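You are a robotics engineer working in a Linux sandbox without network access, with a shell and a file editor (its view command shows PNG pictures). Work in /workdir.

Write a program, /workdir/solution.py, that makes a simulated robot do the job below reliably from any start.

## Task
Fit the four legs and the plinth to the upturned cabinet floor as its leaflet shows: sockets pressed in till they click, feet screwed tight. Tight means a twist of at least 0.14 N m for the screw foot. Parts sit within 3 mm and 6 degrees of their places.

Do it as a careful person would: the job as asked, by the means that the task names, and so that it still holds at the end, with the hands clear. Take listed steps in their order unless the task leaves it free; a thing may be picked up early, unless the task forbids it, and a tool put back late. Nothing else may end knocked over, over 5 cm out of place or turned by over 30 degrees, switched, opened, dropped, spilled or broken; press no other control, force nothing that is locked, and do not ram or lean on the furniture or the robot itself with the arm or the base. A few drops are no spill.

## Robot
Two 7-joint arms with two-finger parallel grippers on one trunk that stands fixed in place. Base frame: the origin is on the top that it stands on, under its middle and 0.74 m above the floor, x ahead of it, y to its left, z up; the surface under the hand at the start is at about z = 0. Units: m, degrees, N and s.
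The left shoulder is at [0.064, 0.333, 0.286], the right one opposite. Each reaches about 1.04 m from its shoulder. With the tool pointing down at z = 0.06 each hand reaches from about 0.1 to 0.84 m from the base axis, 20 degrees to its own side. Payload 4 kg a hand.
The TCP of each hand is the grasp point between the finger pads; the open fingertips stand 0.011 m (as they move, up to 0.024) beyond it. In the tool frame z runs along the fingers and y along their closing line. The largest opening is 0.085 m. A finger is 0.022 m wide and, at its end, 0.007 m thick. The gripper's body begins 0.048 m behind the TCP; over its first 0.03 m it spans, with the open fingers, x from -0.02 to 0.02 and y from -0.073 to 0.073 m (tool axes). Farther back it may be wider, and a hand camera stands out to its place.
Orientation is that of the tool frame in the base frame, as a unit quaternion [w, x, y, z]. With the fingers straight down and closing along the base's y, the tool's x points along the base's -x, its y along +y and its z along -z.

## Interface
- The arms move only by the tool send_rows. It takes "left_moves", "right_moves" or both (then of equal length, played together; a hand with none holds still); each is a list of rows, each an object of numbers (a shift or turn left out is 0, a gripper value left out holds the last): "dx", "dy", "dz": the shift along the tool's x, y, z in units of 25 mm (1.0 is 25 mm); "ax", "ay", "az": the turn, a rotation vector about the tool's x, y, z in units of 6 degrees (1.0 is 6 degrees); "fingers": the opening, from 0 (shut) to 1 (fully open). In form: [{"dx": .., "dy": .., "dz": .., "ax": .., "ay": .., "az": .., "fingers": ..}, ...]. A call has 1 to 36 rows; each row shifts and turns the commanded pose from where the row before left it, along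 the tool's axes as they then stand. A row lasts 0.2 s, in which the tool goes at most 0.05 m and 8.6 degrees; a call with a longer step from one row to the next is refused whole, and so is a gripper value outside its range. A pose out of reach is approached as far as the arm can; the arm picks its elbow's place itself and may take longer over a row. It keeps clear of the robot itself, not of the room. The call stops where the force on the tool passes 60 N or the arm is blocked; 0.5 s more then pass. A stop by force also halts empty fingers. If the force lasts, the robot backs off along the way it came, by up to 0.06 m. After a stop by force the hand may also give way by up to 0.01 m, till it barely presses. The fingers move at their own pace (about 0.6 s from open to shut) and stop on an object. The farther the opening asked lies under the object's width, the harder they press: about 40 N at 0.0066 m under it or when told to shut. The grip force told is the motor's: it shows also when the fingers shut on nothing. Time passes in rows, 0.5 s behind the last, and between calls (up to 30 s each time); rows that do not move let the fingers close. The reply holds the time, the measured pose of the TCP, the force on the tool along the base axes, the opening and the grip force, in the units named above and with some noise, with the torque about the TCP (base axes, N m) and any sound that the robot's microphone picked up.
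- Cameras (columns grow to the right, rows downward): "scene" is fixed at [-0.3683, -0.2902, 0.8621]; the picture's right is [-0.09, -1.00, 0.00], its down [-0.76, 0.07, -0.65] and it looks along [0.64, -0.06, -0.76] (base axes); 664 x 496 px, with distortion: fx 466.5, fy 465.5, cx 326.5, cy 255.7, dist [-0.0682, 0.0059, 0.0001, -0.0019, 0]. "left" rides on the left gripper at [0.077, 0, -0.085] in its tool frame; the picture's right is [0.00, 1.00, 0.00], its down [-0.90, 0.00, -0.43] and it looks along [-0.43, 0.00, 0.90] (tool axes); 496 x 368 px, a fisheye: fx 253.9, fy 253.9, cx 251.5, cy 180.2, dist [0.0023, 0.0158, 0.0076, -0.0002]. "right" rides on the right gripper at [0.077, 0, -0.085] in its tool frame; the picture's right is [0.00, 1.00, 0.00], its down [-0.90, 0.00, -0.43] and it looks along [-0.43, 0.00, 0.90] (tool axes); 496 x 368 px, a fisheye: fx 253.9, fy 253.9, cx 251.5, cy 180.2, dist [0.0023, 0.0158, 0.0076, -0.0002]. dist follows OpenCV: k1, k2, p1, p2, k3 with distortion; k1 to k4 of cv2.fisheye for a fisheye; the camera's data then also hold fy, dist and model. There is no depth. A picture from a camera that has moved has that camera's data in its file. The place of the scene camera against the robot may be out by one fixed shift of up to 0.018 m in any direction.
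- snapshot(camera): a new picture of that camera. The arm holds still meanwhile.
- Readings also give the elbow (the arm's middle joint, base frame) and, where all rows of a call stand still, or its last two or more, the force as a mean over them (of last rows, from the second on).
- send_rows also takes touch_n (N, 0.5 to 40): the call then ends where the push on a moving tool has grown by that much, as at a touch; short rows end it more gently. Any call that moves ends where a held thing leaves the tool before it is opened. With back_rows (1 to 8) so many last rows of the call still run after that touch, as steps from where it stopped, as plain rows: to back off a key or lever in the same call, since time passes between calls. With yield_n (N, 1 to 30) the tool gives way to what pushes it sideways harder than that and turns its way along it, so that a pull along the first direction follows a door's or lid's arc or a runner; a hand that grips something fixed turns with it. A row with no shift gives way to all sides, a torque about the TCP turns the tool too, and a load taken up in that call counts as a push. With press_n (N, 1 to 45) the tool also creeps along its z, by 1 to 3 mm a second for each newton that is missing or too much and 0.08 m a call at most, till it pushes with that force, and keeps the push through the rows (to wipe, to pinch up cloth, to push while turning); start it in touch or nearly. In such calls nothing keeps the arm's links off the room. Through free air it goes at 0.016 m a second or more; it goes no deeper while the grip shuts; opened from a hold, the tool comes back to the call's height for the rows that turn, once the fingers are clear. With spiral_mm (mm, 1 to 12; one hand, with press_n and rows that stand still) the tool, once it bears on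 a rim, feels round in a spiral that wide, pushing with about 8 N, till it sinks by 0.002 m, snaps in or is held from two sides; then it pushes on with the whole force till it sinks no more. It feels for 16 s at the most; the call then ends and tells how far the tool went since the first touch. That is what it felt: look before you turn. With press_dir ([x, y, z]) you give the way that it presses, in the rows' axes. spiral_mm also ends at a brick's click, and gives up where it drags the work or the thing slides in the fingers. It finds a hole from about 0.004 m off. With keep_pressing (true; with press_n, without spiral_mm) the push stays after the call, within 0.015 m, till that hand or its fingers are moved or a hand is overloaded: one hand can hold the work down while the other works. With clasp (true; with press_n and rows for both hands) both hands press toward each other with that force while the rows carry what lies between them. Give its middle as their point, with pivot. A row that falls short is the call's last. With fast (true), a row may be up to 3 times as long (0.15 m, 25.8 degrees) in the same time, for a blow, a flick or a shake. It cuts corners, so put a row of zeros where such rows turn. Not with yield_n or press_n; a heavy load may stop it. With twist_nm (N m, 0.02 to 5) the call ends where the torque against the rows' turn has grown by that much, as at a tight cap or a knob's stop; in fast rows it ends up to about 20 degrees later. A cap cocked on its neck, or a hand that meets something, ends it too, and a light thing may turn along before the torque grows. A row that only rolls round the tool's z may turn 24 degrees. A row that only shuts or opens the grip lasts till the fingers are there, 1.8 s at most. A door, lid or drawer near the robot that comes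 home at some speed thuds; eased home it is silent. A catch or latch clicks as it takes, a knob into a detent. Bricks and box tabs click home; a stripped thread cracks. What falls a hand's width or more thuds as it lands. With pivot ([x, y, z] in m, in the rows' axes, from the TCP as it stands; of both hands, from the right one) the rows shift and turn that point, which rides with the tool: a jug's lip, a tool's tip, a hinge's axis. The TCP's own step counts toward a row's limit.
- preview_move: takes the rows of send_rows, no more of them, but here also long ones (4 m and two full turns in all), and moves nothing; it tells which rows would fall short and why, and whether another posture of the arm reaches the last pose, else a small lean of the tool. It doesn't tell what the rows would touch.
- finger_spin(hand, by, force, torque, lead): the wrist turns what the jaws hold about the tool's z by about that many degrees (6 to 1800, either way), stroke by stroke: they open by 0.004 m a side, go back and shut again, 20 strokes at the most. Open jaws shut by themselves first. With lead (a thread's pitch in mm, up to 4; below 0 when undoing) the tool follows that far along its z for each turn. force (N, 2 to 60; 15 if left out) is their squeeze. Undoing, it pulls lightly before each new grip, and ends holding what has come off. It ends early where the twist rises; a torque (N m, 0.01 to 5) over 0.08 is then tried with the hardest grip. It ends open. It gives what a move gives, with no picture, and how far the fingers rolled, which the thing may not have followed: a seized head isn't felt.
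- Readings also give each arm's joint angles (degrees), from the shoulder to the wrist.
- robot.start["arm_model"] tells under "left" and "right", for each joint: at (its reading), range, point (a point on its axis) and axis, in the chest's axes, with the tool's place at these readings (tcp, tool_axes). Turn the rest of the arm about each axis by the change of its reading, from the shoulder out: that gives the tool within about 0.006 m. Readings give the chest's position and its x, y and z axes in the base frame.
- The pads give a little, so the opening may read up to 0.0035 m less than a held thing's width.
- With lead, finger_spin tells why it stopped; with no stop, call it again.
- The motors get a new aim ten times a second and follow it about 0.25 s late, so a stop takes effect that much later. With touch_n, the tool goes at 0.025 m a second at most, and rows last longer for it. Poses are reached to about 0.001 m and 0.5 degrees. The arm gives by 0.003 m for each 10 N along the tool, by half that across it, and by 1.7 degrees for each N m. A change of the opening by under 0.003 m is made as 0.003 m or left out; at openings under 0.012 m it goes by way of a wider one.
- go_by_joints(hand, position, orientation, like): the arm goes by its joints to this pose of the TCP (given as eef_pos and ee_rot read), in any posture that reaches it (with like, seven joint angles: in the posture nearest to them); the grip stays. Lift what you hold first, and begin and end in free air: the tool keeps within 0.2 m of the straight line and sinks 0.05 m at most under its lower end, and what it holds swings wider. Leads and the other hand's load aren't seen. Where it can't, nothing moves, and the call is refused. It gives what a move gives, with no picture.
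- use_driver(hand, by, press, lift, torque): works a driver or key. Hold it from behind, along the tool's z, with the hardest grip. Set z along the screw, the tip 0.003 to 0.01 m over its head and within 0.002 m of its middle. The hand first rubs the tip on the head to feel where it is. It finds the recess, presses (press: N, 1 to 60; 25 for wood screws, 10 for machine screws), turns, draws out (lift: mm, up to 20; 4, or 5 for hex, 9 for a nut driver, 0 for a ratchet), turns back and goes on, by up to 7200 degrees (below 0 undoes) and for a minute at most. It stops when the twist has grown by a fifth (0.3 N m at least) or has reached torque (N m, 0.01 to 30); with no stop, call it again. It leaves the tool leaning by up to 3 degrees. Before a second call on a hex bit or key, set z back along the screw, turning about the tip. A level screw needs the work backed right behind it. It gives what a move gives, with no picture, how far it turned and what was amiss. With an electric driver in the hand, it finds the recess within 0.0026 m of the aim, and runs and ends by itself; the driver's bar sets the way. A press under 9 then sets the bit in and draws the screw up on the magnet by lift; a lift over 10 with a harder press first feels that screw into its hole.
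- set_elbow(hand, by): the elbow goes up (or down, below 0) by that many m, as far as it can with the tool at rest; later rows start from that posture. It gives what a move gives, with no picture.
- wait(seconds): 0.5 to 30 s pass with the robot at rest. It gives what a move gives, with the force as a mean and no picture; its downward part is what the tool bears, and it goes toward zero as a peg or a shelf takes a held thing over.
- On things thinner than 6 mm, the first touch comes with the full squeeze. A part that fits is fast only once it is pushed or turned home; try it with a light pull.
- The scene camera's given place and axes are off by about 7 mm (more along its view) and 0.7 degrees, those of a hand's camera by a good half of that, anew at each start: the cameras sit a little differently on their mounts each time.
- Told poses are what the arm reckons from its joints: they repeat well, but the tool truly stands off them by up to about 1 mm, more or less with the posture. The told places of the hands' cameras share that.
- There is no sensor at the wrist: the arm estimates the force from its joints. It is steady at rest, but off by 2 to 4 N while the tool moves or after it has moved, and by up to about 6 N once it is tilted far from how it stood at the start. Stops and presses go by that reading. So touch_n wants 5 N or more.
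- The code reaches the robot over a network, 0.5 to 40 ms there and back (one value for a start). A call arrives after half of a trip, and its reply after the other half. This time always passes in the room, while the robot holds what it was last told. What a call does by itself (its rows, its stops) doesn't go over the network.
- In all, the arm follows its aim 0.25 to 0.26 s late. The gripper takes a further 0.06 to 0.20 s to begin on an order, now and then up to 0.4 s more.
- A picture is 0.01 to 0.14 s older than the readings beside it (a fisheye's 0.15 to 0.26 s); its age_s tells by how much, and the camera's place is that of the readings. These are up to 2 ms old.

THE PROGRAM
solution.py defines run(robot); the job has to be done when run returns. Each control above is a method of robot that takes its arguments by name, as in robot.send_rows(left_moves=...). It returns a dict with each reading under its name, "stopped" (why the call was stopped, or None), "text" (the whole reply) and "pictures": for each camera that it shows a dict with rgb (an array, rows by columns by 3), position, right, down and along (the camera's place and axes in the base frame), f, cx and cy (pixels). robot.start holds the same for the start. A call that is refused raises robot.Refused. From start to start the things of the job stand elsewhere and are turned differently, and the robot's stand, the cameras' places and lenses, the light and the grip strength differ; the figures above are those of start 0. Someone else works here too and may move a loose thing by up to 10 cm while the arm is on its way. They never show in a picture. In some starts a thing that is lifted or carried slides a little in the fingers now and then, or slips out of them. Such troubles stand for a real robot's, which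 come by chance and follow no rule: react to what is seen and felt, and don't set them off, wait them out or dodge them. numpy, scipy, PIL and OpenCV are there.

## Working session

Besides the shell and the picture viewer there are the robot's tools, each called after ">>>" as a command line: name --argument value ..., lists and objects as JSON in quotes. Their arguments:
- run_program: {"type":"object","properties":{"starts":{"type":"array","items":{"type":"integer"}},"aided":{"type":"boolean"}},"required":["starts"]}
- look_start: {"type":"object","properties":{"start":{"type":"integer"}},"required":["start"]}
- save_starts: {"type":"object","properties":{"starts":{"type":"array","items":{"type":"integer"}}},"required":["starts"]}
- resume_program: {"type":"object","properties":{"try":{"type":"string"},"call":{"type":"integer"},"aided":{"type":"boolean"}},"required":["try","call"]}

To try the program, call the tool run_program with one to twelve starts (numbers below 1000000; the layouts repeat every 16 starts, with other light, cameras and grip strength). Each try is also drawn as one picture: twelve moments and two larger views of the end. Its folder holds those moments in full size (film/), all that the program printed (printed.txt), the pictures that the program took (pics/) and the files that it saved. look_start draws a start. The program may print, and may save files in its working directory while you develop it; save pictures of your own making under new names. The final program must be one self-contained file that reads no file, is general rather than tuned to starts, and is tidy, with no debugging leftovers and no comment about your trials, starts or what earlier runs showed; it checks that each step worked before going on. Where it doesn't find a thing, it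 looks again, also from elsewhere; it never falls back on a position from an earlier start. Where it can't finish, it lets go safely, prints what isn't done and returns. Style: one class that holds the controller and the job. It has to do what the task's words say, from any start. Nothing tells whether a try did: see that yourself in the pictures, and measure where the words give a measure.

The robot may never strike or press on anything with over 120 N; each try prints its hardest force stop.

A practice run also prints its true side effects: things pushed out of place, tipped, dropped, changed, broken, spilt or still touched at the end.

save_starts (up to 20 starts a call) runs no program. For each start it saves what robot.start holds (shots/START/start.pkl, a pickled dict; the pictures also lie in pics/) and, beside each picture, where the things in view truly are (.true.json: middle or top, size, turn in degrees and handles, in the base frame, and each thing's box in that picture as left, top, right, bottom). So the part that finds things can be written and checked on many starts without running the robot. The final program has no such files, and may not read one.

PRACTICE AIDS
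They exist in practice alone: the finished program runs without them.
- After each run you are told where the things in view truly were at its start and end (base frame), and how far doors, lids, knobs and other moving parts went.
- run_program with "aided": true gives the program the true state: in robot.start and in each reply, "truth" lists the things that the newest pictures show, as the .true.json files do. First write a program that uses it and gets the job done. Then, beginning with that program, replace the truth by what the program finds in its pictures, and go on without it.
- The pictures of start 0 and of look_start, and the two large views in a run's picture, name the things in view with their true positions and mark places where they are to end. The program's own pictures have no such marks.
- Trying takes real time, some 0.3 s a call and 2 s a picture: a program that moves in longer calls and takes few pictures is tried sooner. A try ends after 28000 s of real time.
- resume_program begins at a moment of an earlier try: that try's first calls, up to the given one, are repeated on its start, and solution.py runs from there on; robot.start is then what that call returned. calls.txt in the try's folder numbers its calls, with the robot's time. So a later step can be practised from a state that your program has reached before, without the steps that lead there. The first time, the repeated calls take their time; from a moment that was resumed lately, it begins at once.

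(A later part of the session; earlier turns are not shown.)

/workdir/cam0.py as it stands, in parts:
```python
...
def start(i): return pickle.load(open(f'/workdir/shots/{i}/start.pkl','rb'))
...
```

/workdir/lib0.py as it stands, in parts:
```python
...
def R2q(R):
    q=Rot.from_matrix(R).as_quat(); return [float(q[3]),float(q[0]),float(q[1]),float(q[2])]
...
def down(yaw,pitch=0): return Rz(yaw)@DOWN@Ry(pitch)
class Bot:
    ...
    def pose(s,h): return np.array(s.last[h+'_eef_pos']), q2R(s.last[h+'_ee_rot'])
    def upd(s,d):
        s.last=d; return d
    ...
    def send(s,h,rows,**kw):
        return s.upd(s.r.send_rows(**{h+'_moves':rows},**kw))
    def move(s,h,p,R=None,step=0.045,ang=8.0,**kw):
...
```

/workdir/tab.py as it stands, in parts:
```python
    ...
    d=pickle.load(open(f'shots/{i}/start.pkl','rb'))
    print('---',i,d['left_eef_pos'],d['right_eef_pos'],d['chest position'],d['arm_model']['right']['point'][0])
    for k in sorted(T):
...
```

View /workdir/v/a.png

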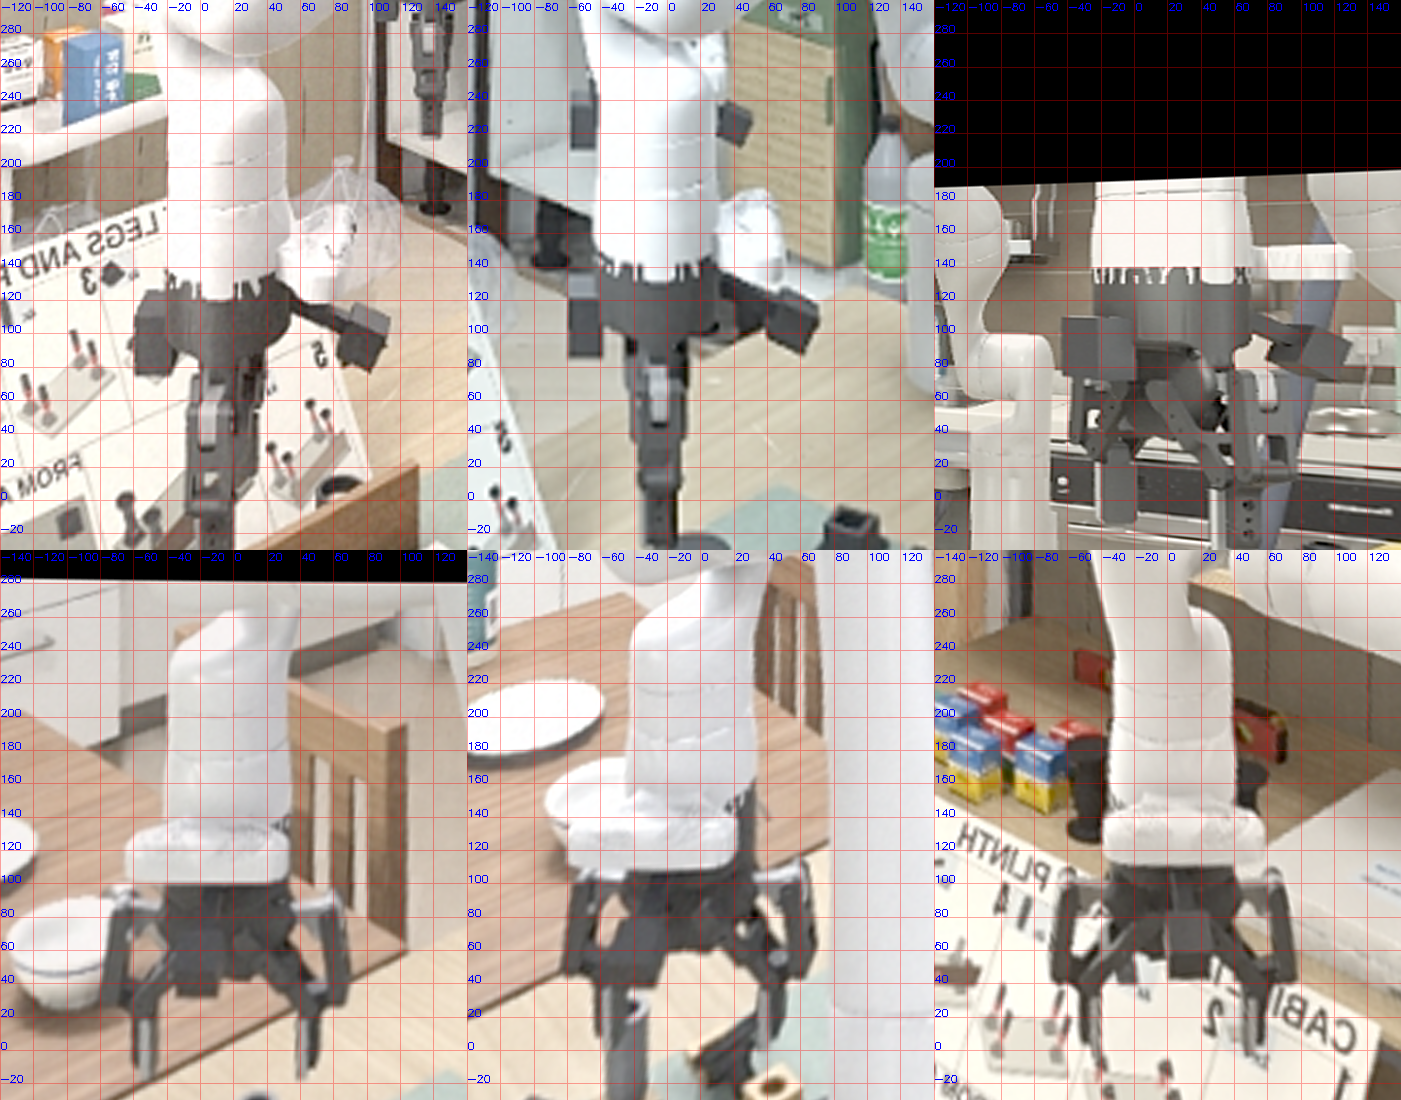

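```bash
cd /workdir
cat > kin0.py <<'E'
from lib0 import *
from cam0 import start
import re,sys
def fk(m,q):
    R=np.eye(3);t=np.zeros(3);A=[];P=[]
    for i in range(7):
        a=np.array(m['axis'][i]);p=np.array(m['point'][i])
        A.append(R@a);P.append(R@p+t)
        r=Rot.from_rotvec(a*np.radians(q[i]-m['at'][i])).as_matrix()
        t=t+R@(p-r@p);R=R@r
    x=R@np.array(m['tcp'])+t;A=np.array(A);P=np.array(P)
    return x+[0,0,0.2858],R@np.array(m['tool_axes']).T,np.r_[np.cross(A,x-P).T,A.T]
if __name__=='__main__':
  s=start(0)
  for h in ('right','left'):
    m=s['arm_model'][h]; q=np.array(m['at'])
    for l in open('runs/006_start0/printed.txt'):
        if l.startswith('move '+h):
            q1=np.array(eval(re.search(r'q (\[.*?\])',l)[1])); p1,R1,_=fk(m,q1); p0,R0,_=fk(m,q)
            rv=Rot.from_matrix(R0.T@R1).as_rotvec()
            for k in range(1,41):
                p,R,J=fk(m,q)
                e=np.r_[p0+(p1-p0)*k/40-p,Rot.from_matrix(R0@Rot.from_rotvec(rv*k/40).as_matrix()@R.T).as_rotvec()]
                q=q+np.degrees(J.T@np.linalg.solve(J@J.T+1e-5*np.eye(6),e))
            print(h[0],q1,np.round(q1-q).astype(int)[[0,2,4,6]]); q=q1
E
python3 kin0.py | awk 'NR<30 || NR>52'
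```

```text
r [   4.1   14.1    8.5  111.9   -2.5   54.3 -129.4] [1 1 0 0]
r [  -8.2   32.     8.3   98.6   -5.7   49.8 -116.1] [-1 -1  1 -1]
r [-19.9  21.5 -15.9 106.4   7.   53.1 -43.8] [0 0 0 0]
r [  0.6  13.7  -4.2 121.9  29.7  34.8 -72.8] [ 3  4 -2  2]
r [-26.1  33.1 -16.8  91.1  -2.1  73.5 -33.4] [-2 -3  1 -1]
r [-35.3  20.7 -39.9 108.1  15.7  56.8  33.5] [0 0 0 0]
r [-48.6  34.1 -61.2 105.6  33.9  61.2 109.2] [0 0 0 0]
r [-34.6  24.9 -36.9 106.   18.   54.9  34.8] [0 0 0 0]
r [-18.6  46.  -31.8  76.1  24.7  64.7  29.2] [ 0 -1  0  0]
r [ -5.2  43.9  -9.   73.3   7.   63.4 -49.7] [0 0 0 0]
r [ -1.2  38.9  -9.1  83.2   6.7  58.4 -54.5] [0 0 0 0]
r [-13.3  76.2 -23.1  12.3   2.4 117.  -41.7] [-1 -8  8 -1]
r [-47.6  32.9 -14.6  83.1   8.6  65.4 -38.5] [ 1  1 -1  0]
r [-47.8  32.6 -14.7  83.6   8.3  64.9 -38.3] [0 0 0 0]
r [-45.7  45.3 -11.6  93.4  12.3  42.5 -41.8] [0 0 0 0]
r [-46.5  32.3 -13.   83.6   7.7  64.8 -37.9] [ 1  2 -1  1]
r [-35.   16.3 -12.1 107.    3.9  57.4 -68.7] [0 0 0 0]
r [-65.5  69.  -22.3  74.7 -33.  111.6 -37.7] [ 0 -1  0 -1]
r [-65.7  65.9 -22.2  92.9 -32.1  98.3 -28.7] [0 1 0 0]
r [-61.   66.8 -25.  106.9 -36.3  82.2 -23.4] [ 0 -1  0  0]
r [-52.6  63.9 -13.1 107.  -41.8  89.4 -60.1] [0 0 0 0]
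r [-44.8  62.6  -1.6 107.5 -46.2  95.8 -97.9] [0 0 0 0]
r [-66.2  66.2 -23.   92.6 -31.5  98.2 -30. ] [0 1 0 0]
r [-34.7  16.  -11.7 107.2   3.7  57.1 -68.8] [1 1 0 0]
r [-46.6  32.5 -13.1  83.4   7.8  64.9 -37.7] [0 0 0 0]
r [-45.2  45.2 -10.7  93.4  11.3  42.5 -40.6] [0 0 0 0]
r [-47.4  32.6 -14.3  83.2   8.4  65.3 -38.2] [-1 -1  1  0]
r [-45.2  49.9 -17.1  50.9  13.3  80.7 -14.4] [ 0  1 -1  0]
r [-46.   56.2 -17.1  60.8  15.7  65.  -16.2] [ 0 -1  1  0]
l [ 69.1   9.4   7.7 107.4  -1.5  63.5 -60.7] [2 2 0 1]
l [ 45.1  36.2   4.5  94.7 -30.4  87.1 -28.3] [0 0 0 0]
l [ 17.6  54.6 -34.7  68.8 -32.1 117.5 -55.4] [-16 -35  12 -17]
l [ 36.4  13.2 -29.6  94.7   6.9  74.  -67.3] [1 1 0 0]
l [ 53.   31.7 -42.8  83.2  21.8  73.2 -37.8] [ 0 -1  0  0]
l [ 67.2  50.2 -22.   42.6   4.6 117.5 -24.7] [  5  18 -11   7]
l [ 29.7  10.6 -23.1  97.1   4.3  73.3   6. ] [-2 -3  1 -1]
l [ 60.2  59.  -18.6  31.8  16.   90.6  -9.9] [0 0 0 0]
l [ 54.1  57.8 -31.1  52.1  26.9  75.9  56.1] [ 0  1 -1  0]
l [ 51.4  58.  -46.5  44.   37.9  88.5 128.1] [ 0 -1  1  0]
l [ 57.7  54.3 -24.2  43.4  19.4  85.5  16.1] [ 0  2 -1  1]
l [  65.8   51.2    0.9   46.    -0.6   82.3 -110.3] [ 0 -1  1  0]
l [ 61.8  72.4  -9.6   2.1   1.  117.1 -50.9] [ 0  1 -1  0]
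l [ 54.3  48.5 -16.6  45.   12.4  87.4  24.4] [ 0  1 -1  0]
l [ 63.4  63.    6.9  11.5   1.4 118.3  31.2] [  2  18 -16   2]
```

```bash
cd /workdir; cat > solution.py <<'E'
import sys,os,time
sys.path.insert(0,'/workdir')
from lib0 import *
from kin0 import fk
def run(robot):
    b=Bot(robot)
    def go(h,q):
        m=robot.start['arm_model'][h]; p,R,_=fk(m,np.array(q,float)); t0=b.last['clock']; w=time.time()
        try: d=b.upd(robot.go_by_joints(hand=h,position=p.tolist(),orientation=R2q(R),like=list(map(float,q))))
        except robot.Refused as e: print('REFUSED',q,p.round(3),e); return
        p1,R1=b.pose(h)
        print(h[0],q,p.round(3),'dq',np.round(np.array(d[h+'_joint angles'])-q,1),'err',np.round((p1-p)*1e3,1),round(np.degrees(Rot.from_matrix(R1.T@R).magnitude()),2),'dt',round(d['clock']-t0,1),'wall',round(time.time()-w,1),d['stopped'],[k for k in d if not k.startswith(('left','right','chest','clock','text','stopped','pictures','truth'))])
    go('left',[-20,10,0,100,0,70,133])
    h='right'
    go(h,[0,10,0,100,0,70,0])
    go(h,[0,10,0,100,0,70,160])
    go(h,[0,10,0,100,0,70,-160])
    go(h,[-30,10,-30,100,5,70,0])
    go(h,[-40,50,0,50,0,80,0])
    go(h,[60,10,0,120,0,50,0])
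    go(h,[90,10,0,130,0,40,0])
    go(h,[115,10,0,140,0,30,0])
    go(h,[120,22,0,142,0,50,0])
    go(h,[60,22,0,142,0,50,0])
    go(h,[40,22,0,142,0,16,0])
    go(h,[-20,35,0,70,0,75,0])
    go(h,[45,35,0,70,0,75,0])
    go(h,[0,20,0,100,0,60,0])
    go(h,[-25,25,-40,100,15,60,0])
    t=b.last['clock']; d=b.upd(robot.set_elbow(hand=h,by=0.1)); print(d['clock']-t,d[h+'_joint angles'],d['stopped'])
    P=np.array([0.48,-0.47,0.12]);R=down(135)
    for k in range(3):
        P=P+[0.01,0.02,-0.01]
        for i in range(4): b.move(h,P,R)
    w=time.time(); d=robot.preview_move(right_moves=[dict(dx=20)]); print(time.time()-w,d['text'][:600],d.keys())
E
```

```text
(no output)
```

>>> run_program --starts '[0]'

```text
start 0: the program ran to its end; ended at 95 s after 30 calls; force stops 0; side effects: none; picture: runs/007_start0/film.png
truly, at the start (base frame, m): leg tube middle [0.087, 0.048, 0.043], turned -23.0 degrees; leg tube middle [0.649, -0.699, 0.052], turned -45.0 degrees; leg tube middle [0.207, -0.192, 0.052], turned -145.0 degrees; leg tube middle [0.549, -0.72, 0.043], turned 134.0 degrees; plinth board middle [0.535, -0.229, 0.047], turned -45.0 degrees; leg socket middle [-0.028, -0.146, 0.019], turned 53.0 degrees; leg socket middle [0.455, -0.644, 0.019], turned -70.0 degrees; leg socket middle [0.109, -0.116, 0.031], turned -85.0 degrees; leg socket middle [0.614, -0.757, 0.019], turned -161.0 degrees; screw foot middle [0.14, -0.267, 0.024], turned 50.0 degrees; screw foot middle [0.587, -0.523, 0.035], turned -45.0 degrees; screw foot middle [0.298, -0.064, 0.033], turned -125.0 degrees; screw foot middle [0.674, -0.622, 0.031], turned 157.0 degrees; cabinet floor panel middle [0.417, -0.347, 0.018], turned -45.0 degrees; leg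 leaflet middle [0.643, -0.121, 0.133], turned -45.0 degrees; leg kit board middle [0.449, -0.315, 0.018], turned -45.0 degrees
truly, at the end (base frame, m): leg tube middle [0.087, 0.048, 0.043], turned -23.0 degrees; leg tube middle [0.649, -0.699, 0.052], turned -45.0 degrees; leg tube middle [0.207, -0.192, 0.052], turned -145.0 degrees; leg tube middle [0.549, -0.72, 0.043], turned 134.0 degrees; plinth board middle [0.535, -0.229, 0.047], turned -45.0 degrees; leg socket middle [-0.028, -0.146, 0.019], turned 53.0 degrees; leg socket middle [0.455, -0.644, 0.019], turned -70.0 degrees; leg socket middle [0.109, -0.116, 0.031], turned -85.0 degrees; leg socket middle [0.614, -0.757, 0.019], turned -161.0 degrees; screw foot middle [0.14, -0.267, 0.024], turned 50.0 degrees; screw foot middle [0.587, -0.523, 0.035], turned -45.0 degrees; screw foot middle [0.298, -0.064, 0.033], turned -125.0 degrees; screw foot middle [0.674, -0.622, 0.031], turned 157.0 degrees; cabinet floor panel middle [0.417, -0.347, 0.018], turned -45.0 degrees; leg kit board middle [0.449, -0.315, 0.018], turned -45.0 degrees; leg leaflet middle [0.643, -0.121, 0.133], turned -45.0 degrees
 [ 0.2  0.2  0.7 -0.3 -0.6  0.3  0.6] err [ 0.5 -0.9 -0. ] 0.27 dt 3.9 wall 5.4 None []
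r [45, 35, 0, 70, 0, 75, 0] [0.445 0.056 0.24 ] dq [ 0.1  0.2  0.1 -0.4  0.   0.5 -0.2] err [-0.3  0.   0.3] 0.34 dt 3.6 wall 4.7 None []
r [0, 20, 0, 100, 0, 60, 0] [ 0.476 -0.329  0.215] dq [ 0.1  0.   0.4  0.1 -0.4  0.   0.6] err [-0.5 -0.7 -0.2] 0.23 dt 2.7 wall 4.4 None []
r [-25, 25, -40, 100, 15, 60, 0] [ 0.475 -0.288  0.212] dq [-0.7  0.4 -1.1 -0.2  0.7  0.4 -0.7] err [-0.1 -0.4  0.1] 0.19 dt 2.5 wall 3.4 None []
1.2000000000000028 [-19.7, 23.2, -31.9, 100.0, 10.7, 59.5, 4.0] None
move right [ 0.49 -0.45  0.11] err mm [ 0.8  0.2 -0.2] deg 0.6 F [-0.8, -0.8, 0.8] q [-21.8, 32.6, -8.6, 102.8, 6.4, 44.6, -34.7] t 82.2
move right [ 0.49 -0.45  0.11] err mm [ 0.7  0.2 -0.2] deg 0.26 F [-0.8, -1.3, 0.6] q [-21.5, 32.8, -8.4, 102.3, 6.3, 45.4, -35.1] t 83.3
move right [ 0.49 -0.45  0.11] err mm [-0.2 -0.1  0.6] deg 0.48 F [-0.6, -1.1, 0.0] q [-21.0, 32.6, -8.1, 102.6, 6.7, 45.3, -35.6] t 84.5
move right [ 0.49 -0.45  0.11] err mm [-0.1 -0.1 -0.3] deg 0.12 F [-0.6, -1.1, 0.3] q [-21.6, 32.8, -8.4, 102.5, 6.3, 45.3, -35.0] t 85.6
move right [ 0.5  -0.43  0.1 ] err mm [-0.7 -0.1  0.1] deg 0.33 F [-0.6, -0.3, 0.9] q [-18.6, 33.9, -8.1, 102.6, 6.3, 43.7, -37.7] t 86.7
move right [ 0.5  -0.43  0.1 ] err mm [ 0.7 -0.1  0. ] deg 0.26 F [-0.9, -0.7, 1.5] q [-18.5, 34.3, -8.1, 101.8, 6.3, 44.6, -37.7] t 87.8
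move right [ 0.5  -0.43  0.1 ] err mm [-0.2  0.4  0. ] deg 0.43 F [-0.3, -1.5, 0.8] q [-18.0, 33.9, -7.7, 102.6, 6.7, 43.6, -38.4] t 89.0
move right [ 0.5  -0.43  0.1 ] err mm [-0.2  0.3 -0.2] deg 0.26 F [-0.5, -1.3, 0.4] q [-18.5, 34.2, -8.1, 102.0, 6.3, 44.5, -37.8] t 90.1
move right [ 0.51 -0.41  0.09] err mm [ 0.2 -0.4 -0.2] deg 0.26 F [-0.8, -0.5, -0.3] q [-15.5, 35.8, -7.7, 101.2, 6.3, 43.6, -40.4] t 91.2
move right [ 0.51 -0.41  0.09] err mm [ 0.2 -0.2 -0.1] deg 0.41 F [-0.6, 0.0, 0.5] q [-15.0, 35.5, -7.3, 101.8, 6.7, 42.8, -41.0] t 92.3
move right [ 0.51 -0.41  0.09] err mm [-0.1 -0.2 -0. ] deg 0.31 F [-0.5, -0.3, 1.0] q [-15.5, 35.8, -7.7, 101.3, 6.3, 43.6, -40.4] t 93.5
move right [ 0.51 -0.41  0.09] err mm [-0.2 -0.2 -0. ] deg 0.55 F [-0.6, -0.4, 1.5] q [-15.6, 35.5, -7.8, 101.9, 6.4, 42.8, -40.0] t 94.6
0.6406197547912598 right hand would fall short: row 1 (row 1: joint 4 at its end (1 is at the shoulder); short by 0.196 m and 0.0 degrees; no clear posture reaches the last pose from here) dict_keys(['stopped', 'text', 'right hand would fall short', 'pictures'])
```

```bash
cd /workdir; cut -c1-260 $(ls -d runs/* | tail -1)/printed.txt | head -22
```

```text
l [-20, 10, 0, 100, 0, 70, 133] [0.407 0.455 0.283] dq [ 0.3 -0.1  0.6  0.1 -0.4  0.   0.4] err [-0.3 -0.3 -0.2] 0.25 dt 3.9 wall 6.5 None []
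r [0, 10, 0, 100, 0, 70, 0] [ 0.429 -0.329  0.283] dq [-2.2  0.1 -2.7 -0.1  0.6  0.1 -0.9] err [-0.4  0.3 -0.1] 0.2 dt 7.6 wall 10.6 None []
r [0, 10, 0, 100, 0, 70, 160] [ 0.429 -0.329  0.283] dq [-1.4  0.1 -1.5  0.   0.1 -0.1 -0.2] err [ 0.2  0.5 -0.3] 0.24 dt 8.7 wall 11.1 None []
r [0, 10, 0, 100, 0, 70, -160] [ 0.428 -0.329  0.283] dq [ 2.  -0.1  2.   0.2 -0.1 -0.1  0.3] err [-0.3  0.3 -0.2] 0.37 dt 16.8 wall 21.0 None []
r [-30, 10, -30, 100, 5, 70, 0] [ 0.423 -0.356  0.292] dq [ 1.  -0.1  1.2  0.  -0.3  0.   0.3] err [-0.3  0.  -0.2] 0.18 dt 8.7 wall 10.8 None []
r [-40, 50, 0, 50, 0, 80, 0] [ 0.545 -0.735  0.192] dq [-0.1  0.1 -0.1 -0.2  0.1  0.2 -0.1] err [-0.6  0.1 -0.2] 0.19 dt 2.9 wall 4.4 None []
r [60, 10, 0, 120, 0, 50, 0] [ 0.216 -0.057  0.189] dq [ 0.4 -0.2  0.2  0.2  0.2 -0.3 -0.4] err [-0.   0.2  0.3] 0.43 dt 5.1 wall 6.8 None []
r [90, 10, 0, 130, 0, 40, 0] [ 0.059 -0.055  0.15 ] dq [-2.7 -0.1 -3.3  0.1  1.1 -0.2 -1.4] err [-0.1  0.1  0.2] 0.35 dt 2.0 wall 3.5 None []
r [115, 10, 0, 140, 0, 30, 0] [-0.038 -0.122  0.118] dq [-2.   0.3 -2.3 -0.3  0.8  0.2 -1.1] err [-0.1  0.1 -0.6] 0.37 dt 2.5 wall 4.2 None []
r [120, 22, 0, 142, 0, 50, 0] [ 0.023 -0.269  0.117] dq [-2.5 -0.2 -2.9  0.1  0.9 -0.1 -1.5] err [ 0.5 -0.5  0.4] 0.25 dt 1.7 wall 2.9 None []
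r [60, 22, 0, 142, 0, 50, 0] [ 0.095 -0.268  0.117] dq [-0.2 -0.1  0.3  0.1 -0.1 -0.1  0.5] err [ 0.  -0.2 -0.1] 0.27 dt 3.3 wall 5.9 None []
r [40, 22, 0, 142, 0, 16, 0] [ 0.246 -0.172  0.064] dq [-0.3  0.  -0.3  0.2  0.5 -0.4 -0.6] err [ 0.2  0.1 -0.4] 0.28 dt 2.4 wall 3.1 None []
r [-20, 35, 0, 70, 0, 75, 0] [ 0.573 -0.515  0.24 ] dq [ 0.2  0.2  0.7 -0.3 -0.6  0.3  0.6] err [ 0.5 -0.9 -0. ] 0.27 dt 3.9 wall 5.4 None []
r [45, 35, 0, 70, 0, 75, 0] [0.445 0.056 0.24 ] dq [ 0.1  0.2  0.1 -0.4  0.   0.5 -0.2] err [-0.3  0.   0.3] 0.34 dt 3.6 wall 4.7 None []
r [0, 20, 0, 100, 0, 60, 0] [ 0.476 -0.329  0.215] dq [ 0.1  0.   0.4  0.1 -0.4  0.   0.6] err [-0.5 -0.7 -0.2] 0.23 dt 2.7 wall 4.4 None []
r [-25, 25, -40, 100, 15, 60, 0] [ 0.475 -0.288  0.212] dq [-0.7  0.4 -1.1 -0.2  0.7  0.4 -0.7] err [-0.1 -0.4  0.1] 0.19 dt 2.5 wall 3.4 None []
1.2000000000000028 [-19.7, 23.2, -31.9, 100.0, 10.7, 59.5, 4.0] None
move right [ 0.49 -0.45  0.11] err mm [ 0.8  0.2 -0.2] deg 0.6 F [-0.8, -0.8, 0.8] q [-21.8, 32.6, -8.6, 102.8, 6.4, 44.6, -34.7] t 82.2
move right [ 0.49 -0.45  0.11] err mm [ 0.7  0.2 -0.2] deg 0.26 F [-0.8, -1.3, 0.6] q [-21.5, 32.8, -8.4, 102.3, 6.3, 45.4, -35.1] t 83.3
move right [ 0.49 -0.45  0.11] err mm [-0.2 -0.1  0.6] deg 0.48 F [-0.6, -1.1, 0.0] q [-21.0, 32.6, -8.1, 102.6, 6.7, 45.3, -35.6] t 84.5
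move right [ 0.49 -0.45  0.11] err mm [-0.1 -0.1 -0.3] deg 0.12 F [-0.6, -1.1, 0.3] q [-21.6, 32.8, -8.4, 102.5, 6.3, 45.3, -35.0] t 85.6
move right [ 0.5  -0.43  0.1 ] err mm [-0.7 -0.1  0.1] deg 0.33 F [-0.6, -0.3, 0.9] q [-18.6, 33.9, -8.1, 102.6, 6.3, 43.7, -37.7] t 86.7
```

```bash
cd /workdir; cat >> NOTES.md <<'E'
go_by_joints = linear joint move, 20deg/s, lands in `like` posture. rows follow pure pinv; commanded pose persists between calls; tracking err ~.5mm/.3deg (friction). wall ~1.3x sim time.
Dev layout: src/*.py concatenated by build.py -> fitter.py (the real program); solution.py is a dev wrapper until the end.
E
mkdir -p src; cat > src/00_head.py <<'E'
"""Fit four legs and a plinth to an upturned cabinet floor.

The leaflet's order is kept: sockets, tubes, plinth, feet. Every part is found and measured
with a hand camera by fitting its known shape to the pictures, also while it is held.
Poses are 4 x 4 matrices in the robot's base frame; lengths are in m and angles in degrees.
"""
import itertools
from collections import namedtuple
from functools import lru_cache
from types import SimpleNamespace

import cv2
import numpy as np
from scipy import ndimage
from scipy.optimize import least_squares
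from scipy.spatial.transform import Rotation

X, Y, Z = np.eye(3)

# ---------------------------------------------------------------------------------- shapes

Prism = namedtuple("Prism", "x y half_x half_y z0 z1 corner taper")


def block(size_x, size_y, z0, z1, corner=0.0, x=0.0, y=0.0, taper=1.0):
    """An upright prism with rounded corners, given in mm; taper scales its lower end."""
    return Prism(*(np.array([x, y, size_x / 2, size_y / 2, z0, z1, corner]) / 1000), taper)


def rod(diameter, z0, z1, **place):
    return block(diameter, diameter, z0, z1, diameter / 2, **place)


# A part's origin is the middle of its lower end, as it stands when fitted.
SOLIDS = {
    "socket": (rod(7, 0, 10, x=-18), rod(7, 0, 10, x=18), block(56, 50, 10, 14.5, 6),
               block(35.5, 35.5, 14.5, 38)),
    "tube": (block(22, 22, 0, 20), rod(32, 20, 85)),
    "foot": (rod(19, 0, 24), rod(35, 24, 32), rod(52, 32, 37, taper=0.68), rod(54, 37, 47)),
    "plinth": (block(360, 16, 0, 75), rod(43, 35, 49, x=-135, y=45), rod(43, 35, 49, x=135, y=45),
               block(22, 18, 35, 49, x=-135, y=17), block(22, 18, 35, 49, x=135, y=17)),
}
OPENINGS = {
    "socket": (block(22.6, 22.6, 18, 38),),
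    "tube": (rod(20, 60, 85),),
    "foot": (),
    "plinth": (rod(35, 35, 49, x=-135, y=45), rod(35, 35, 49, x=135, y=45)),
}

# The panel's frame lies on the table under its middle: x along it, y from front to back.
MAT_TOP, PANEL_TOP = 0.009, 0.027
LEGS = np.array([[0.135, -0.045], [-0.135, -0.045], [0.135, 0.070], [-0.135, 0.070]])
HOLES = np.array([[x + side, y, PANEL_TOP] for x, y in LEGS for side in (-0.018, 0.018)])
KIT = (block(900, 330, -50, 9, y=45), block(360, 220, 9, 27),
       *(block(34, 34, 9, 35, x=x, y=-5) for x in (-331, -245, 245, 331)),
       *(block(62, 26, 9, 21, x=x, y=-87) for x in (-331, -245, 245, 331)),
       *(block(40, 40, 9, 24, x=x, y=y) for x in (-413, 413) for y in (-85, -10)),
       *(block(30, 38, 9, 27, x=x, y=139) for x in (-60, 60)))
LEAFLET = (block(440, 30, -10, 335),)
LEAFLET_FOOT, LEAFLET_LEAN = (0.0, 0.228, 0.0), -34.0
TABLE = (block(4000, 4000, -100, 0),)
TRUNK = (rod(98, 0, 58), rod(80, 58, 88), block(200, 62, 86, 108, x=-22),
         block(70, 36, 108, 300, x=-15), block(110, 36, 300, 900, x=-35),
         *(rod(96, 0, 160, x=60, y=y) for y in (-330, 330)),
         *(rod(124, 160, 340, x=60, y=y) for y in (-330, 330)))

# -------------------------------------------------------------------------------- geometry


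def turn(axis, degrees):
    """Rotation(s) about an axis, as poses."""
    vectors = np.radians(np.asarray(degrees, float))[..., None] * np.asarray(axis, float)
    poses = np.tile(np.eye(4), vectors.shape[:-1] + (1, 1))
    poses[..., :3, :3] = Rotation.from_rotvec(vectors.reshape(-1, 3)).as_matrix().reshape(
        vectors.shape + (3,))
    return poses


def shift(vector):
    """Translation(s), as poses."""
    vector = np.asarray(vector, float)
    poses = np.tile(np.eye(4), vector.shape[:-1] + (1, 1))
    poses[..., :3, 3] = vector
    return poses


def nudge(step):
    """The pose of a shift (m) followed by a rotation vector (rad)."""
    return shift(step[:3]) @ turn(step[3:6], np.degrees(1.0))


def carry(poses, points):
    """Points (M, 3) as seen through pose(s)."""
    return points @ np.swapaxes(poses[..., :3, :3], -1, -2) + poses[..., None, :3, 3]


def combine(*factors):
    """All products of one pose out of each factor."""
    poses = np.eye(4)[None]
    for factor in factors:
        poses = (poses[:, None] @ np.reshape(factor, (1, -1, 4, 4))).reshape(-1, 4, 4)
    return poses


def norm(vectors):
    return np.linalg.norm(vectors, axis=-1)


def unit(vectors):
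    return vectors / (norm(vectors)[..., None] + 1e-12)


def angle(a, b):
    return np.degrees(np.arccos(np.clip((unit(a) * unit(b)).sum(-1), -1, 1)))


def turn_between(a, b):
    """The angle between the orientations of poses."""
    trace = (a[..., :3, :3] * b[..., :3, :3]).sum((-1, -2))
    return np.degrees(np.arccos(np.clip((trace - 1) / 2, -1, 1)))


def wrap(degrees):
    return (degrees + 180) % 360 - 180


inverse = np.linalg.inv
POINTING_DOWN = turn(Y, 180)


def distance_to(bodies, points, limit=0.1):
    """Signed distance of points from the nearest of the bodies (pose, prisms), up to limit."""
    flat = points.reshape(-1, 3)
    nearest = np.full(len(flat), limit)
    for pose, prisms in bodies:
        local = (flat - pose[:3, 3]) @ pose[:3, :3]
        low, high = bounds(prisms)
        close = np.flatnonzero(((local > low - limit) & (local < high + limit)).all(1))
        if not len(close):
            continue
        x, y, z = local[close].T
        for p in prisms:
            dx = abs(x - p.x) - p.half_x + p.corner
            dy = abs(y - p.y) - p.half_y + p.corner
            side = (np.hypot(np.maximum(dx, 0), np.maximum(dy, 0))
                    + np.minimum(np.maximum(dx, dy), 0) - p.corner)
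            end = np.maximum(p.z0 - z, z - p.z1)
            gap = (np.hypot(np.maximum(side, 0), np.maximum(end, 0))
                   + np.minimum(np.maximum(side, end), 0))
            nearest[close] = np.minimum(nearest[close], gap)
    return nearest.reshape(points.shape[:-1])


def bounds(prisms):
    p = Prism(*np.transpose(prisms))
    return (np.min([p.x - p.half_x, p.y - p.half_y, p.z0], axis=1),
            np.max([p.x + p.half_x, p.y + p.half_y, p.z1], axis=1))


@lru_cache(None)
def rims(prism):
    """The lower and the upper outline of a prism, counter-clockwise."""
    count = 1 if prism.corner == 0 else 4 if prism.corner < 0.008 else 8
    arc = np.radians((np.arange(4 * count) + 0.5) * 90 / count)
    ray = np.c_[np.cos(arc), np.sin(arc)]
    outline = np.sign(ray) * [prism.half_x - prism.corner, prism.half_y - prism.corner]
    outline += ray * prism.corner * (1 + 0.2 / count ** 2)
    return tuple(np.c_[outline * scale + [prism.x, prism.y], np.full(len(arc), z)]
                 for scale, z in ((prism.taper, prism.z0), (1.0, prism.z1)))


@lru_cache(None)
def faces(prism):
    """Outward normals and offsets of a prism's sides, then of its bottom and its top."""
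    low, high = rims(prism)
    sides = unit(np.cross(np.roll(high, -1, 0) - high, high - low))
    return np.r_[sides, [-Z, Z]], np.r_[(sides * high).sum(1), -prism.z0, prism.z1]


@lru_cache(None)
def edges(kind, spacing=0.002):
    """Points on a part's edges, with each edge's direction and its two faces' normals."""
    rows = []
    for prism in SOLIDS[kind] + OPENINGS[kind]:
        low, high = rims(prism)
        sides = faces(prism)[0][:-2]
        for i, side in enumerate(sides):
            lines = [(high[i], high[(i + 1) % len(sides)], Z, Z)]
            if prism in SOLIDS[kind]:
                lines = [lines[0][:2] + (side, Z), (low[i], low[(i + 1) % len(sides)], side, -Z),
                         (low[i], high[i], side, sides[i - 1])]
            for start, end, first, second in lines:
                count = int(np.clip(round(norm(end - start) / spacing), 1, 40))
                rows += [(start + (end - start) * (k + 0.5) / count, unit(end - start), first,
                          second) for k in range(count)]
    return tuple(np.transpose(rows, (1, 0, 2)))


@lru_cache(None)
def corners(kind):
    return np.vstack([rim for prism in SOLIDS[kind] for rim in rims(prism)])


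@lru_cache(None)
def filling(kind, spacing):
    """A grid of points that fills a part."""
    low, high = bounds(SOLIDS[kind])
    axes = [np.linspace(a + 0.001, b - 0.001, int((b - a) / spacing) + 2)
            for a, b in zip(low, high)]
    points = np.stack(np.meshgrid(*axes), -1).reshape(-1, 3)
    return points[distance_to([(np.eye(4), SOLIDS[kind])], points) < 0]


def fingertip(opening):
    """How far the fingertips stand beyond the TCP: they swing forward as they shut."""
    return np.sqrt(0.0575 ** 2 - (opening / 2 - 0.0055) ** 2) - 0.033


def hand_spheres(opening):
    """Spheres (x, y, z, radius) that cover the hand, in the tool frame."""
    tip, pad = fingertip(opening) * 1000, opening * 500
    spheres = [(0, 0, z, 44) for z in (-108, -140, -175, -210, -245, -275)]
    spheres += [(84, 0, -97, 26), (55, 0, -112, 18), (-40, 0, -100, 27), (0, 0, -68, 22)]
    spheres += [(60, y, -145, 27) for y in (-28, 0, 28)]
    for side in (-1, 1):
        spheres += [(x, side * (pad + 3.5), tip - z, 3.6)
                    for x in (-7.5, 0, 7.5) for z in (3.5, 9, 15, 21, 27, 34)]
        spheres += [(x, side * (pad + 8), tip - z, 6) for x in (-3, 3) for z in (13, 22, 31)]
        spheres += [(x, side * (pad + y), tip - 49, 13) for x in (-7, 7) for y in (9, 20)]
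        spheres += [(x, side * y, z, 14) for x in (-7, 7)
                    for y, z in ((pad / 2 + 16, tip / 2 - 58), (pad / 2 + 39, tip / 2 - 64),
                                 (pad / 5 + 50, -85), (25, -72))]
    return np.array(spheres) / 1000


# ------------------------------------------------------------------------------------- arm


def arm_chain(model, joints):
    """Tool poses, and points and directions of the joint axes, for postures (N, 7)."""
    pose = np.tile(shift(model.chest), (len(joints), 1, 1))
    points, axes = [], []
    for point, axis, change in zip(model.points, model.axes, (joints - model.at).T):
        points.append(pose[:, :3, :3] @ point + pose[:, :3, 3])
        axes.append(pose[:, :3, :3] @ axis)
        pose = pose @ (shift(point) @ turn(axis, change) @ shift(-point))
    return pose @ model.tool, np.stack(points, 1), np.stack(axes, 1)


def arm_settle(model, joints, goals, steps=4):
    """Postures that reach the goals with the least joint motion, and which of them are valid."""
    for step in range(steps + 1):
        tools, points, axes = arm_chain(model, joints)
        error = np.c_[goals[:, :3, 3] - tools[:, :3, 3],
                      np.cross(tools[:, :3, :3], goals[:, :3, :3], axis=1).sum(2) / 2]
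        if step < steps:
            rates = np.concatenate([np.cross(axes, tools[:, None, :3, 3] - points), axes], 2)
            pull = np.linalg.solve(np.swapaxes(rates, 1, 2) @ rates + 1e-5 * np.eye(6),
                                   error[..., None])
            joints = joints + np.degrees(rates @ pull)[..., 0]
    within = ((joints > model.low) & (joints < model.high)).all(1)
    return joints, within & (norm(error) < 0.001)


def arm_postures(model, goals, swivels=(0, -30, 30, -60, 60)):
    """Rough elbow-up postures for the goals, and the goal that each one belongs to."""
    straight, points, axes = (a[0] for a in arm_chain(model, np.zeros((1, 7))))
    upper, lower = points[3, 2] - points[1, 2], points[5, 2] - points[3, 2]
    index, swivel, flip = (a.ravel() for a in np.meshgrid(np.arange(len(goals)), swivels, (1, -1)))
    reach = (goals[index, :3, 3] - goals[index, :3, 2] * (straight[2, 3] - points[5, 2])
             - [*points[0, :2], points[1, 2]])
    bend = np.arccos(np.clip((norm(reach) ** 2 - upper ** 2 - lower ** 2) / (2 * upper * lower),
                             -1, 1))
    out, across = lower * np.sin(bend) * [np.cos(np.radians(swivel)), np.sin(np.radians(swivel))]
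    ahead = np.sqrt(np.maximum(norm(reach[:, :2]) ** 2 - across ** 2, 0))
    heading = np.degrees(np.arctan2(reach[:, 1], reach[:, 0]) - np.arctan2(across, ahead))
    lean = np.degrees(np.arctan2(ahead, reach[:, 2])
                      - np.arctan2(out, upper + lower * np.cos(bend)))
    forearm = turn(Z, heading) @ turn(Y, lean) @ turn(Z, swivel) @ turn(Y, np.degrees(bend))
    wrist = np.swapaxes(forearm, 1, 2)[:, :3, :3] @ goals[index, :3, :3] @ straight[:3, :3].T
    joints = np.c_[heading, lean, swivel, np.degrees(np.c_[
        bend, np.arctan2(flip * wrist[:, 1, 2], flip * wrist[:, 0, 2]),
        flip * np.arccos(np.clip(wrist[:, 2, 2], -1, 1)),
        np.arctan2(flip * wrist[:, 2, 1], -flip * wrist[:, 2, 0])])]
    joints = wrap(joints * np.sign(axes[:, 1] + axes[:, 2]))
    within = ((joints > model.low) & (joints < model.high)).all(1)
    return joints[within], index[within]


def arm_spheres(model, joints, opening):
    """Tool poses, and centres (N, M, 3) and radii of spheres that cover the hand and the arm."""
    tools, points, _ = arm_chain(model, joints)
    hand = hand_spheres(opening)
    links = [points[:, a] + (points[:, b] - points[:, a]) * share
             for a, b, shares in ((1, 3, (0.45, 0.6, 0.75, 0.9, 1)),
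                                  (3, 5, (0.2, 0.4, 0.6, 0.8, 1))) for share in shares]
    centres = np.concatenate([carry(tools, hand[:, :3]), np.stack(links, 1)], 1)
    return tools, centres, np.r_[hand[:, 3], np.full(5, 0.075), np.full(5, 0.062)]


E
cat > src/10_vision.py <<'E'
# -------------------------------------------------------------------------------- pictures


def camera_pose(picture):
    pose = shift(picture["position"])
    pose[:3, :3] = np.transpose([picture["right"], picture["down"], picture["along"]])
    return pose


def project(view, points):
    """Pixel coordinates of points; those behind the camera fall outside the picture."""
    x, y, z = np.moveaxis((points - view.pose[:3, 3]) @ view.pose[:3, :3], -1, 0)
    lens, k = view.lens, view.lens["dist"]
    off_axis = np.hypot(x, y) + 1e-9
    if lens["model"] == "fisheye":
        radius = np.minimum(np.arctan2(off_axis, z), 1.5)
        radius = radius * np.polyval([k[3], k[2], k[1], k[0], 1], radius ** 2)
    else:
        radius = np.minimum(off_axis / np.maximum(z, 1e-6), 1.5)
        radius = radius * np.polyval([k[4], k[1], k[0], 1], radius ** 2)
    return np.stack([lens["cx"] + lens["f"] * radius * x / off_axis,
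                     lens["cy"] + lens["fy"] * radius * y / off_axis], -1)


def sight_lines(view, pixels):
    """Unit directions in the base frame through pixels (N, 2) of a hand camera."""
    lens, k = view.lens, view.lens["dist"]
    flat = (pixels - [lens["cx"], lens["cy"]]) / [lens["f"], lens["fy"]]
    off_axis = norm(flat)
    for _ in range(8):
        off_axis = norm(flat) / np.polyval([k[3], k[2], k[1], k[0], 1], off_axis ** 2)
    return np.c_[unit(flat) * np.sin(off_axis)[:, None], np.cos(off_axis)] @ view.pose[:3, :3].T


def sample(image, pixels):
    """An image's values at pixel coordinates, 0 outside it."""
    flat = pixels.reshape(-1, 2).astype(np.float32)
    grid = np.resize(flat, (len(flat) // 1024 + 1, 1024, 2))
    values = cv2.remap(image, grid, None, cv2.INTER_LINEAR).reshape(-1, *image.shape[2:])
    return values[:len(flat)].reshape(pixels.shape[:-1] + image.shape[2:])


def paint(mask, view, pose, prisms, value=1):
    """Fill the outline of a body into a mask."""
    for prism in prisms:
        low, high = rims(prism)
        cuts = np.linspace(0, 1, int((prism.z1 - prism.z0) / 0.06) + 2)
        for a, b in zip(cuts, cuts[1:]):
            pixels = project(view, carry(pose, np.r_[low + (high - low) * a,
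                                                     low + (high - low) * b]))
            if (norm(pixels - [view.lens["cx"], view.lens["cy"]]) < 1.35 * view.lens["f"]).any():
                hull = cv2.convexHull(np.round(pixels * 16).astype(np.int32))
                cv2.fillConvexPoly(mask, hull, value, shift=4)
    return mask


def unhidden(view, centres, radii):
    """Where a hand camera's picture is not covered by the spheres or by the lens rim."""
    mask = np.zeros(view.rgb.shape[:2], np.uint8)
    cv2.circle(mask, (int(view.lens["cx"]), int(view.lens["cy"])), int(1.05 * view.lens["f"]), 1,
               -1)
    arc = np.linspace(0, 2 * np.pi, 12, endpoint=False)[:, None]
    for centre, radius in zip(centres, radii):
        line = centre - view.pose[:3, 3]
        if norm(line) > 1.5 * radius and angle(line, view.pose[:3, 2]) < 80:
            across = unit(np.cross(line, view.pose[:3, 0]))
            ring = across * np.cos(arc) + np.cross(unit(line), across) * np.sin(arc)
            pixels = project(view, centre + ring * (1.04 * radius + 0.0005))
            cv2.fillConvexPoly(mask, cv2.convexHull(np.round(pixels).astype(np.int32)), 0)
    return mask


def find_kit(views, cell=0.01):
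    """The kit's rough pose, from its green mat with the white panel on it, and the match."""
    xs, ys = np.arange(-0.3, 1.2, cell), np.arange(-1.1, 1.1, cell)
    ground = np.stack(np.meshgrid(xs, ys, [0.015]), -1)[:, :, 0]
    total, count = np.zeros(ground.shape[:2] + (2,)), np.zeros(ground.shape[:2])
    for view in views:
        pixels = project(view, ground)
        seen = sample(view.free, pixels) > 0
        rgb = sample(cv2.GaussianBlur(view.rgb, (0, 0), 1.5), pixels) + 10
        green = rgb @ [-1, 2, -1] / rgb.sum(-1)
        white = rgb.min(-1) / np.median(rgb.min(-1)[seen])
        total[seen] += np.c_[np.clip((green[seen] - np.median(green[seen])) / 0.06, -0.3, 1),
                             np.clip((white[seen] - 1) / 0.5, -0.3, 1)]
        count += seen
    evidence = (total / np.maximum(count, 1)[..., None]).astype(np.float32)
    window = np.stack(np.meshgrid(*[np.arange(-56, 57) * cell] * 2, [0.0]), -1)[:, :, 0]
    best = (0.0, None)
    for heading in range(0, 360, 2):
        x, y, _ = np.moveaxis(window @ turn(Z, heading)[:3, :3], -1, 0)
        panel = (abs(x) < 0.18) & (abs(y) < 0.11)
        mat = (abs(x) < 0.45) & (abs(y - 0.045) < 0.165) & ~panel
        around = (abs(x) < 0.5) & (abs(y - 0.045) < 0.215) & ~mat
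        kernels = mat / mat.sum() - around / around.sum(), (panel / panel.sum() - mat / mat.sum())
        score = sum(cv2.filter2D(evidence[..., i], -1, kernel, borderType=cv2.BORDER_CONSTANT)
                    for i, kernel in enumerate(kernels))
        row, column = np.unravel_index(score.argmax(), score.shape)
        if score.max() > best[0]:
            best = score.max(), shift([xs[column], ys[row], 0]) @ turn(Z, heading)
    return best[1], best[0]


def find_holes(view):
    """Pixel centres of the small dark spots on a white ground."""
    blue = view.rgb[..., 2]
    ground = cv2.medianBlur(blue.astype(np.uint8), 31).astype(np.float32) + 1
    shade = cv2.GaussianBlur(blue, (0, 0), 0.7) / ground
    labels, _ = ndimage.label(shade < 0.75)
    found = []
    for number, box in enumerate(ndimage.find_objects(labels), 1):
        wide = tuple(slice(s.start - 4, s.stop + 4) for s in box)
        sizes = [s.stop - s.start for s in box]
        if (not 3 <= min(sizes) <= max(sizes) <= 24 or min(s.start for s in wide) < 0
                or wide[0].stop > blue.shape[0] or wide[1].stop > blue.shape[1]):
            continue
        spot = ndimage.binary_dilation(labels[wide] == number, iterations=2)
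        around = view.rgb[wide][~spot].mean(0)
        if (view.free[wide].all() and shade[wide][~spot].min() > 0.8 and shade[wide].min() < 0.62
                and around.min() > 0.8 * around.max() and around.min() > 110):
            weight = np.clip((0.9 - shade[wide]) / 0.35, 0, 1) * spot
            row, column = ndimage.center_of_mass(weight)
            found.append((wide[1].start + column, wide[0].start + row))
    return np.reshape(found, (-1, 2))


def on_panel(view, pixels):
    lines = sight_lines(view, pixels)
    return view.pose[:3, 3] + lines * ((PANEL_TOP - view.pose[2, 3]) / lines[:, 2:])


def match_holes(view, panel, tolerance):
    """The numbers and the pixels of the panel's holes that a picture shows."""
    pixels = find_holes(view)
    if not len(pixels):
        return np.zeros(0, int), pixels
    gaps = norm(carry(panel, HOLES)[:, None] - on_panel(view, pixels))
    numbers = np.flatnonzero(gaps.min(1) < tolerance)
    return numbers, pixels[gaps.argmin(1)[numbers]]


def find_panel(view, rough):
    """The panel's pose from its holes, either way round near a rough pose; None if unsure."""
    spots = on_panel(view, find_holes(view))
    best = (6, None)
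    for (a, b), (i, j) in itertools.product(itertools.permutations(spots, 2),
                                            itertools.combinations(range(8), 2)):
        span, known = b - a, HOLES[j] - HOLES[i]
        if norm(known) < 0.2 or abs(norm(span) - norm(known)) > 0.015:
            continue
        pose = turn(Z, np.degrees(np.arctan2(span[1], span[0]) - np.arctan2(known[1], known[0])))
        pose[:3, 3] = (a + b) / 2 - pose[:3, :3] @ (HOLES[i] + HOLES[j]) / 2
        gaps = norm(carry(pose, HOLES)[:, None] - spots).min(1)
        score = (gaps < 0.009).sum() + 1 / (1 + 1000 * gaps.mean())
        if score > best[0] and norm(pose[:3, 3] - rough[:3, 3]) < 0.07:
            best = score, pose
    if best[1] is None:
        return None
    # The holes lie nearer to the back edge than to the front edge, which tells the two apart.
    ways = best[1], best[1] @ shift(Y * (LEGS[0, 1] + LEGS[2, 1])) @ turn(Z, 180)
    strip = np.array([[x, y, PANEL_TOP] for x in np.linspace(-0.1, 0.1, 9)
                      for y in (-0.102, -0.095, 0.095, 0.102)])
    return max(ways, key=lambda way: sample(view.rgb[..., 2],
                                            project(view, carry(way, strip))).mean())


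def seen_from(view, mount):
    """The same picture with another place of the camera on the hand."""
    return SimpleNamespace(**{**vars(view), "pose": view.tool @ mount})


def calibrate(views, mount, panel):
    """The camera's place on the hand and the panel's pose that best explain the holes seen."""
    def apply(step):
        return mount @ nudge(step), panel @ nudge(np.r_[step[6:9], 0, 0, step[9]])

    def misses(step):
        new_mount, new_panel = apply(step)
        return np.concatenate(
            [(project(seen_from(view, new_mount), carry(new_panel, HOLES[numbers])) - pixels).ravel()
             for view, (numbers, pixels) in zip(views, matches)]
            + [step[:6] / [0.02, 0.02, 0.02, 0.04, 0.04, 0.04], [step[8] / 0.001]])

    step = np.zeros(10)
    for tolerance in (0.017, 0.008, 0.003):
        matches = [match_holes(seen_from(view, apply(step)[0]), apply(step)[1], tolerance)
                   for view in views]
        step = least_squares(misses, step, x_scale=0.001, loss="cauchy").x
    count = sum(len(numbers) for numbers, _ in matches)
    return (*apply(step), count, np.sqrt(np.mean(misses(step) ** 2)))


E
cat > src/20_robot.py <<'E'
# ------------------------------------------------------------------------------- the robot

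FULLY_OPEN = 0.085
JOINT_SPEED = 20.0


class Setback(Exception):
    """A step did not work; it may be tried again."""


class LegFitter:
    """The controller and the job."""

    def __init__(self, robot):
        self.robot = robot
        self.readings = dict(robot.start)
        self.hand = "right"
        self.arms, self.mounts = {}, {}
        for hand in ("left", "right"):
            model = robot.start["arm_model"][hand]
            tool = shift(model["tcp"])
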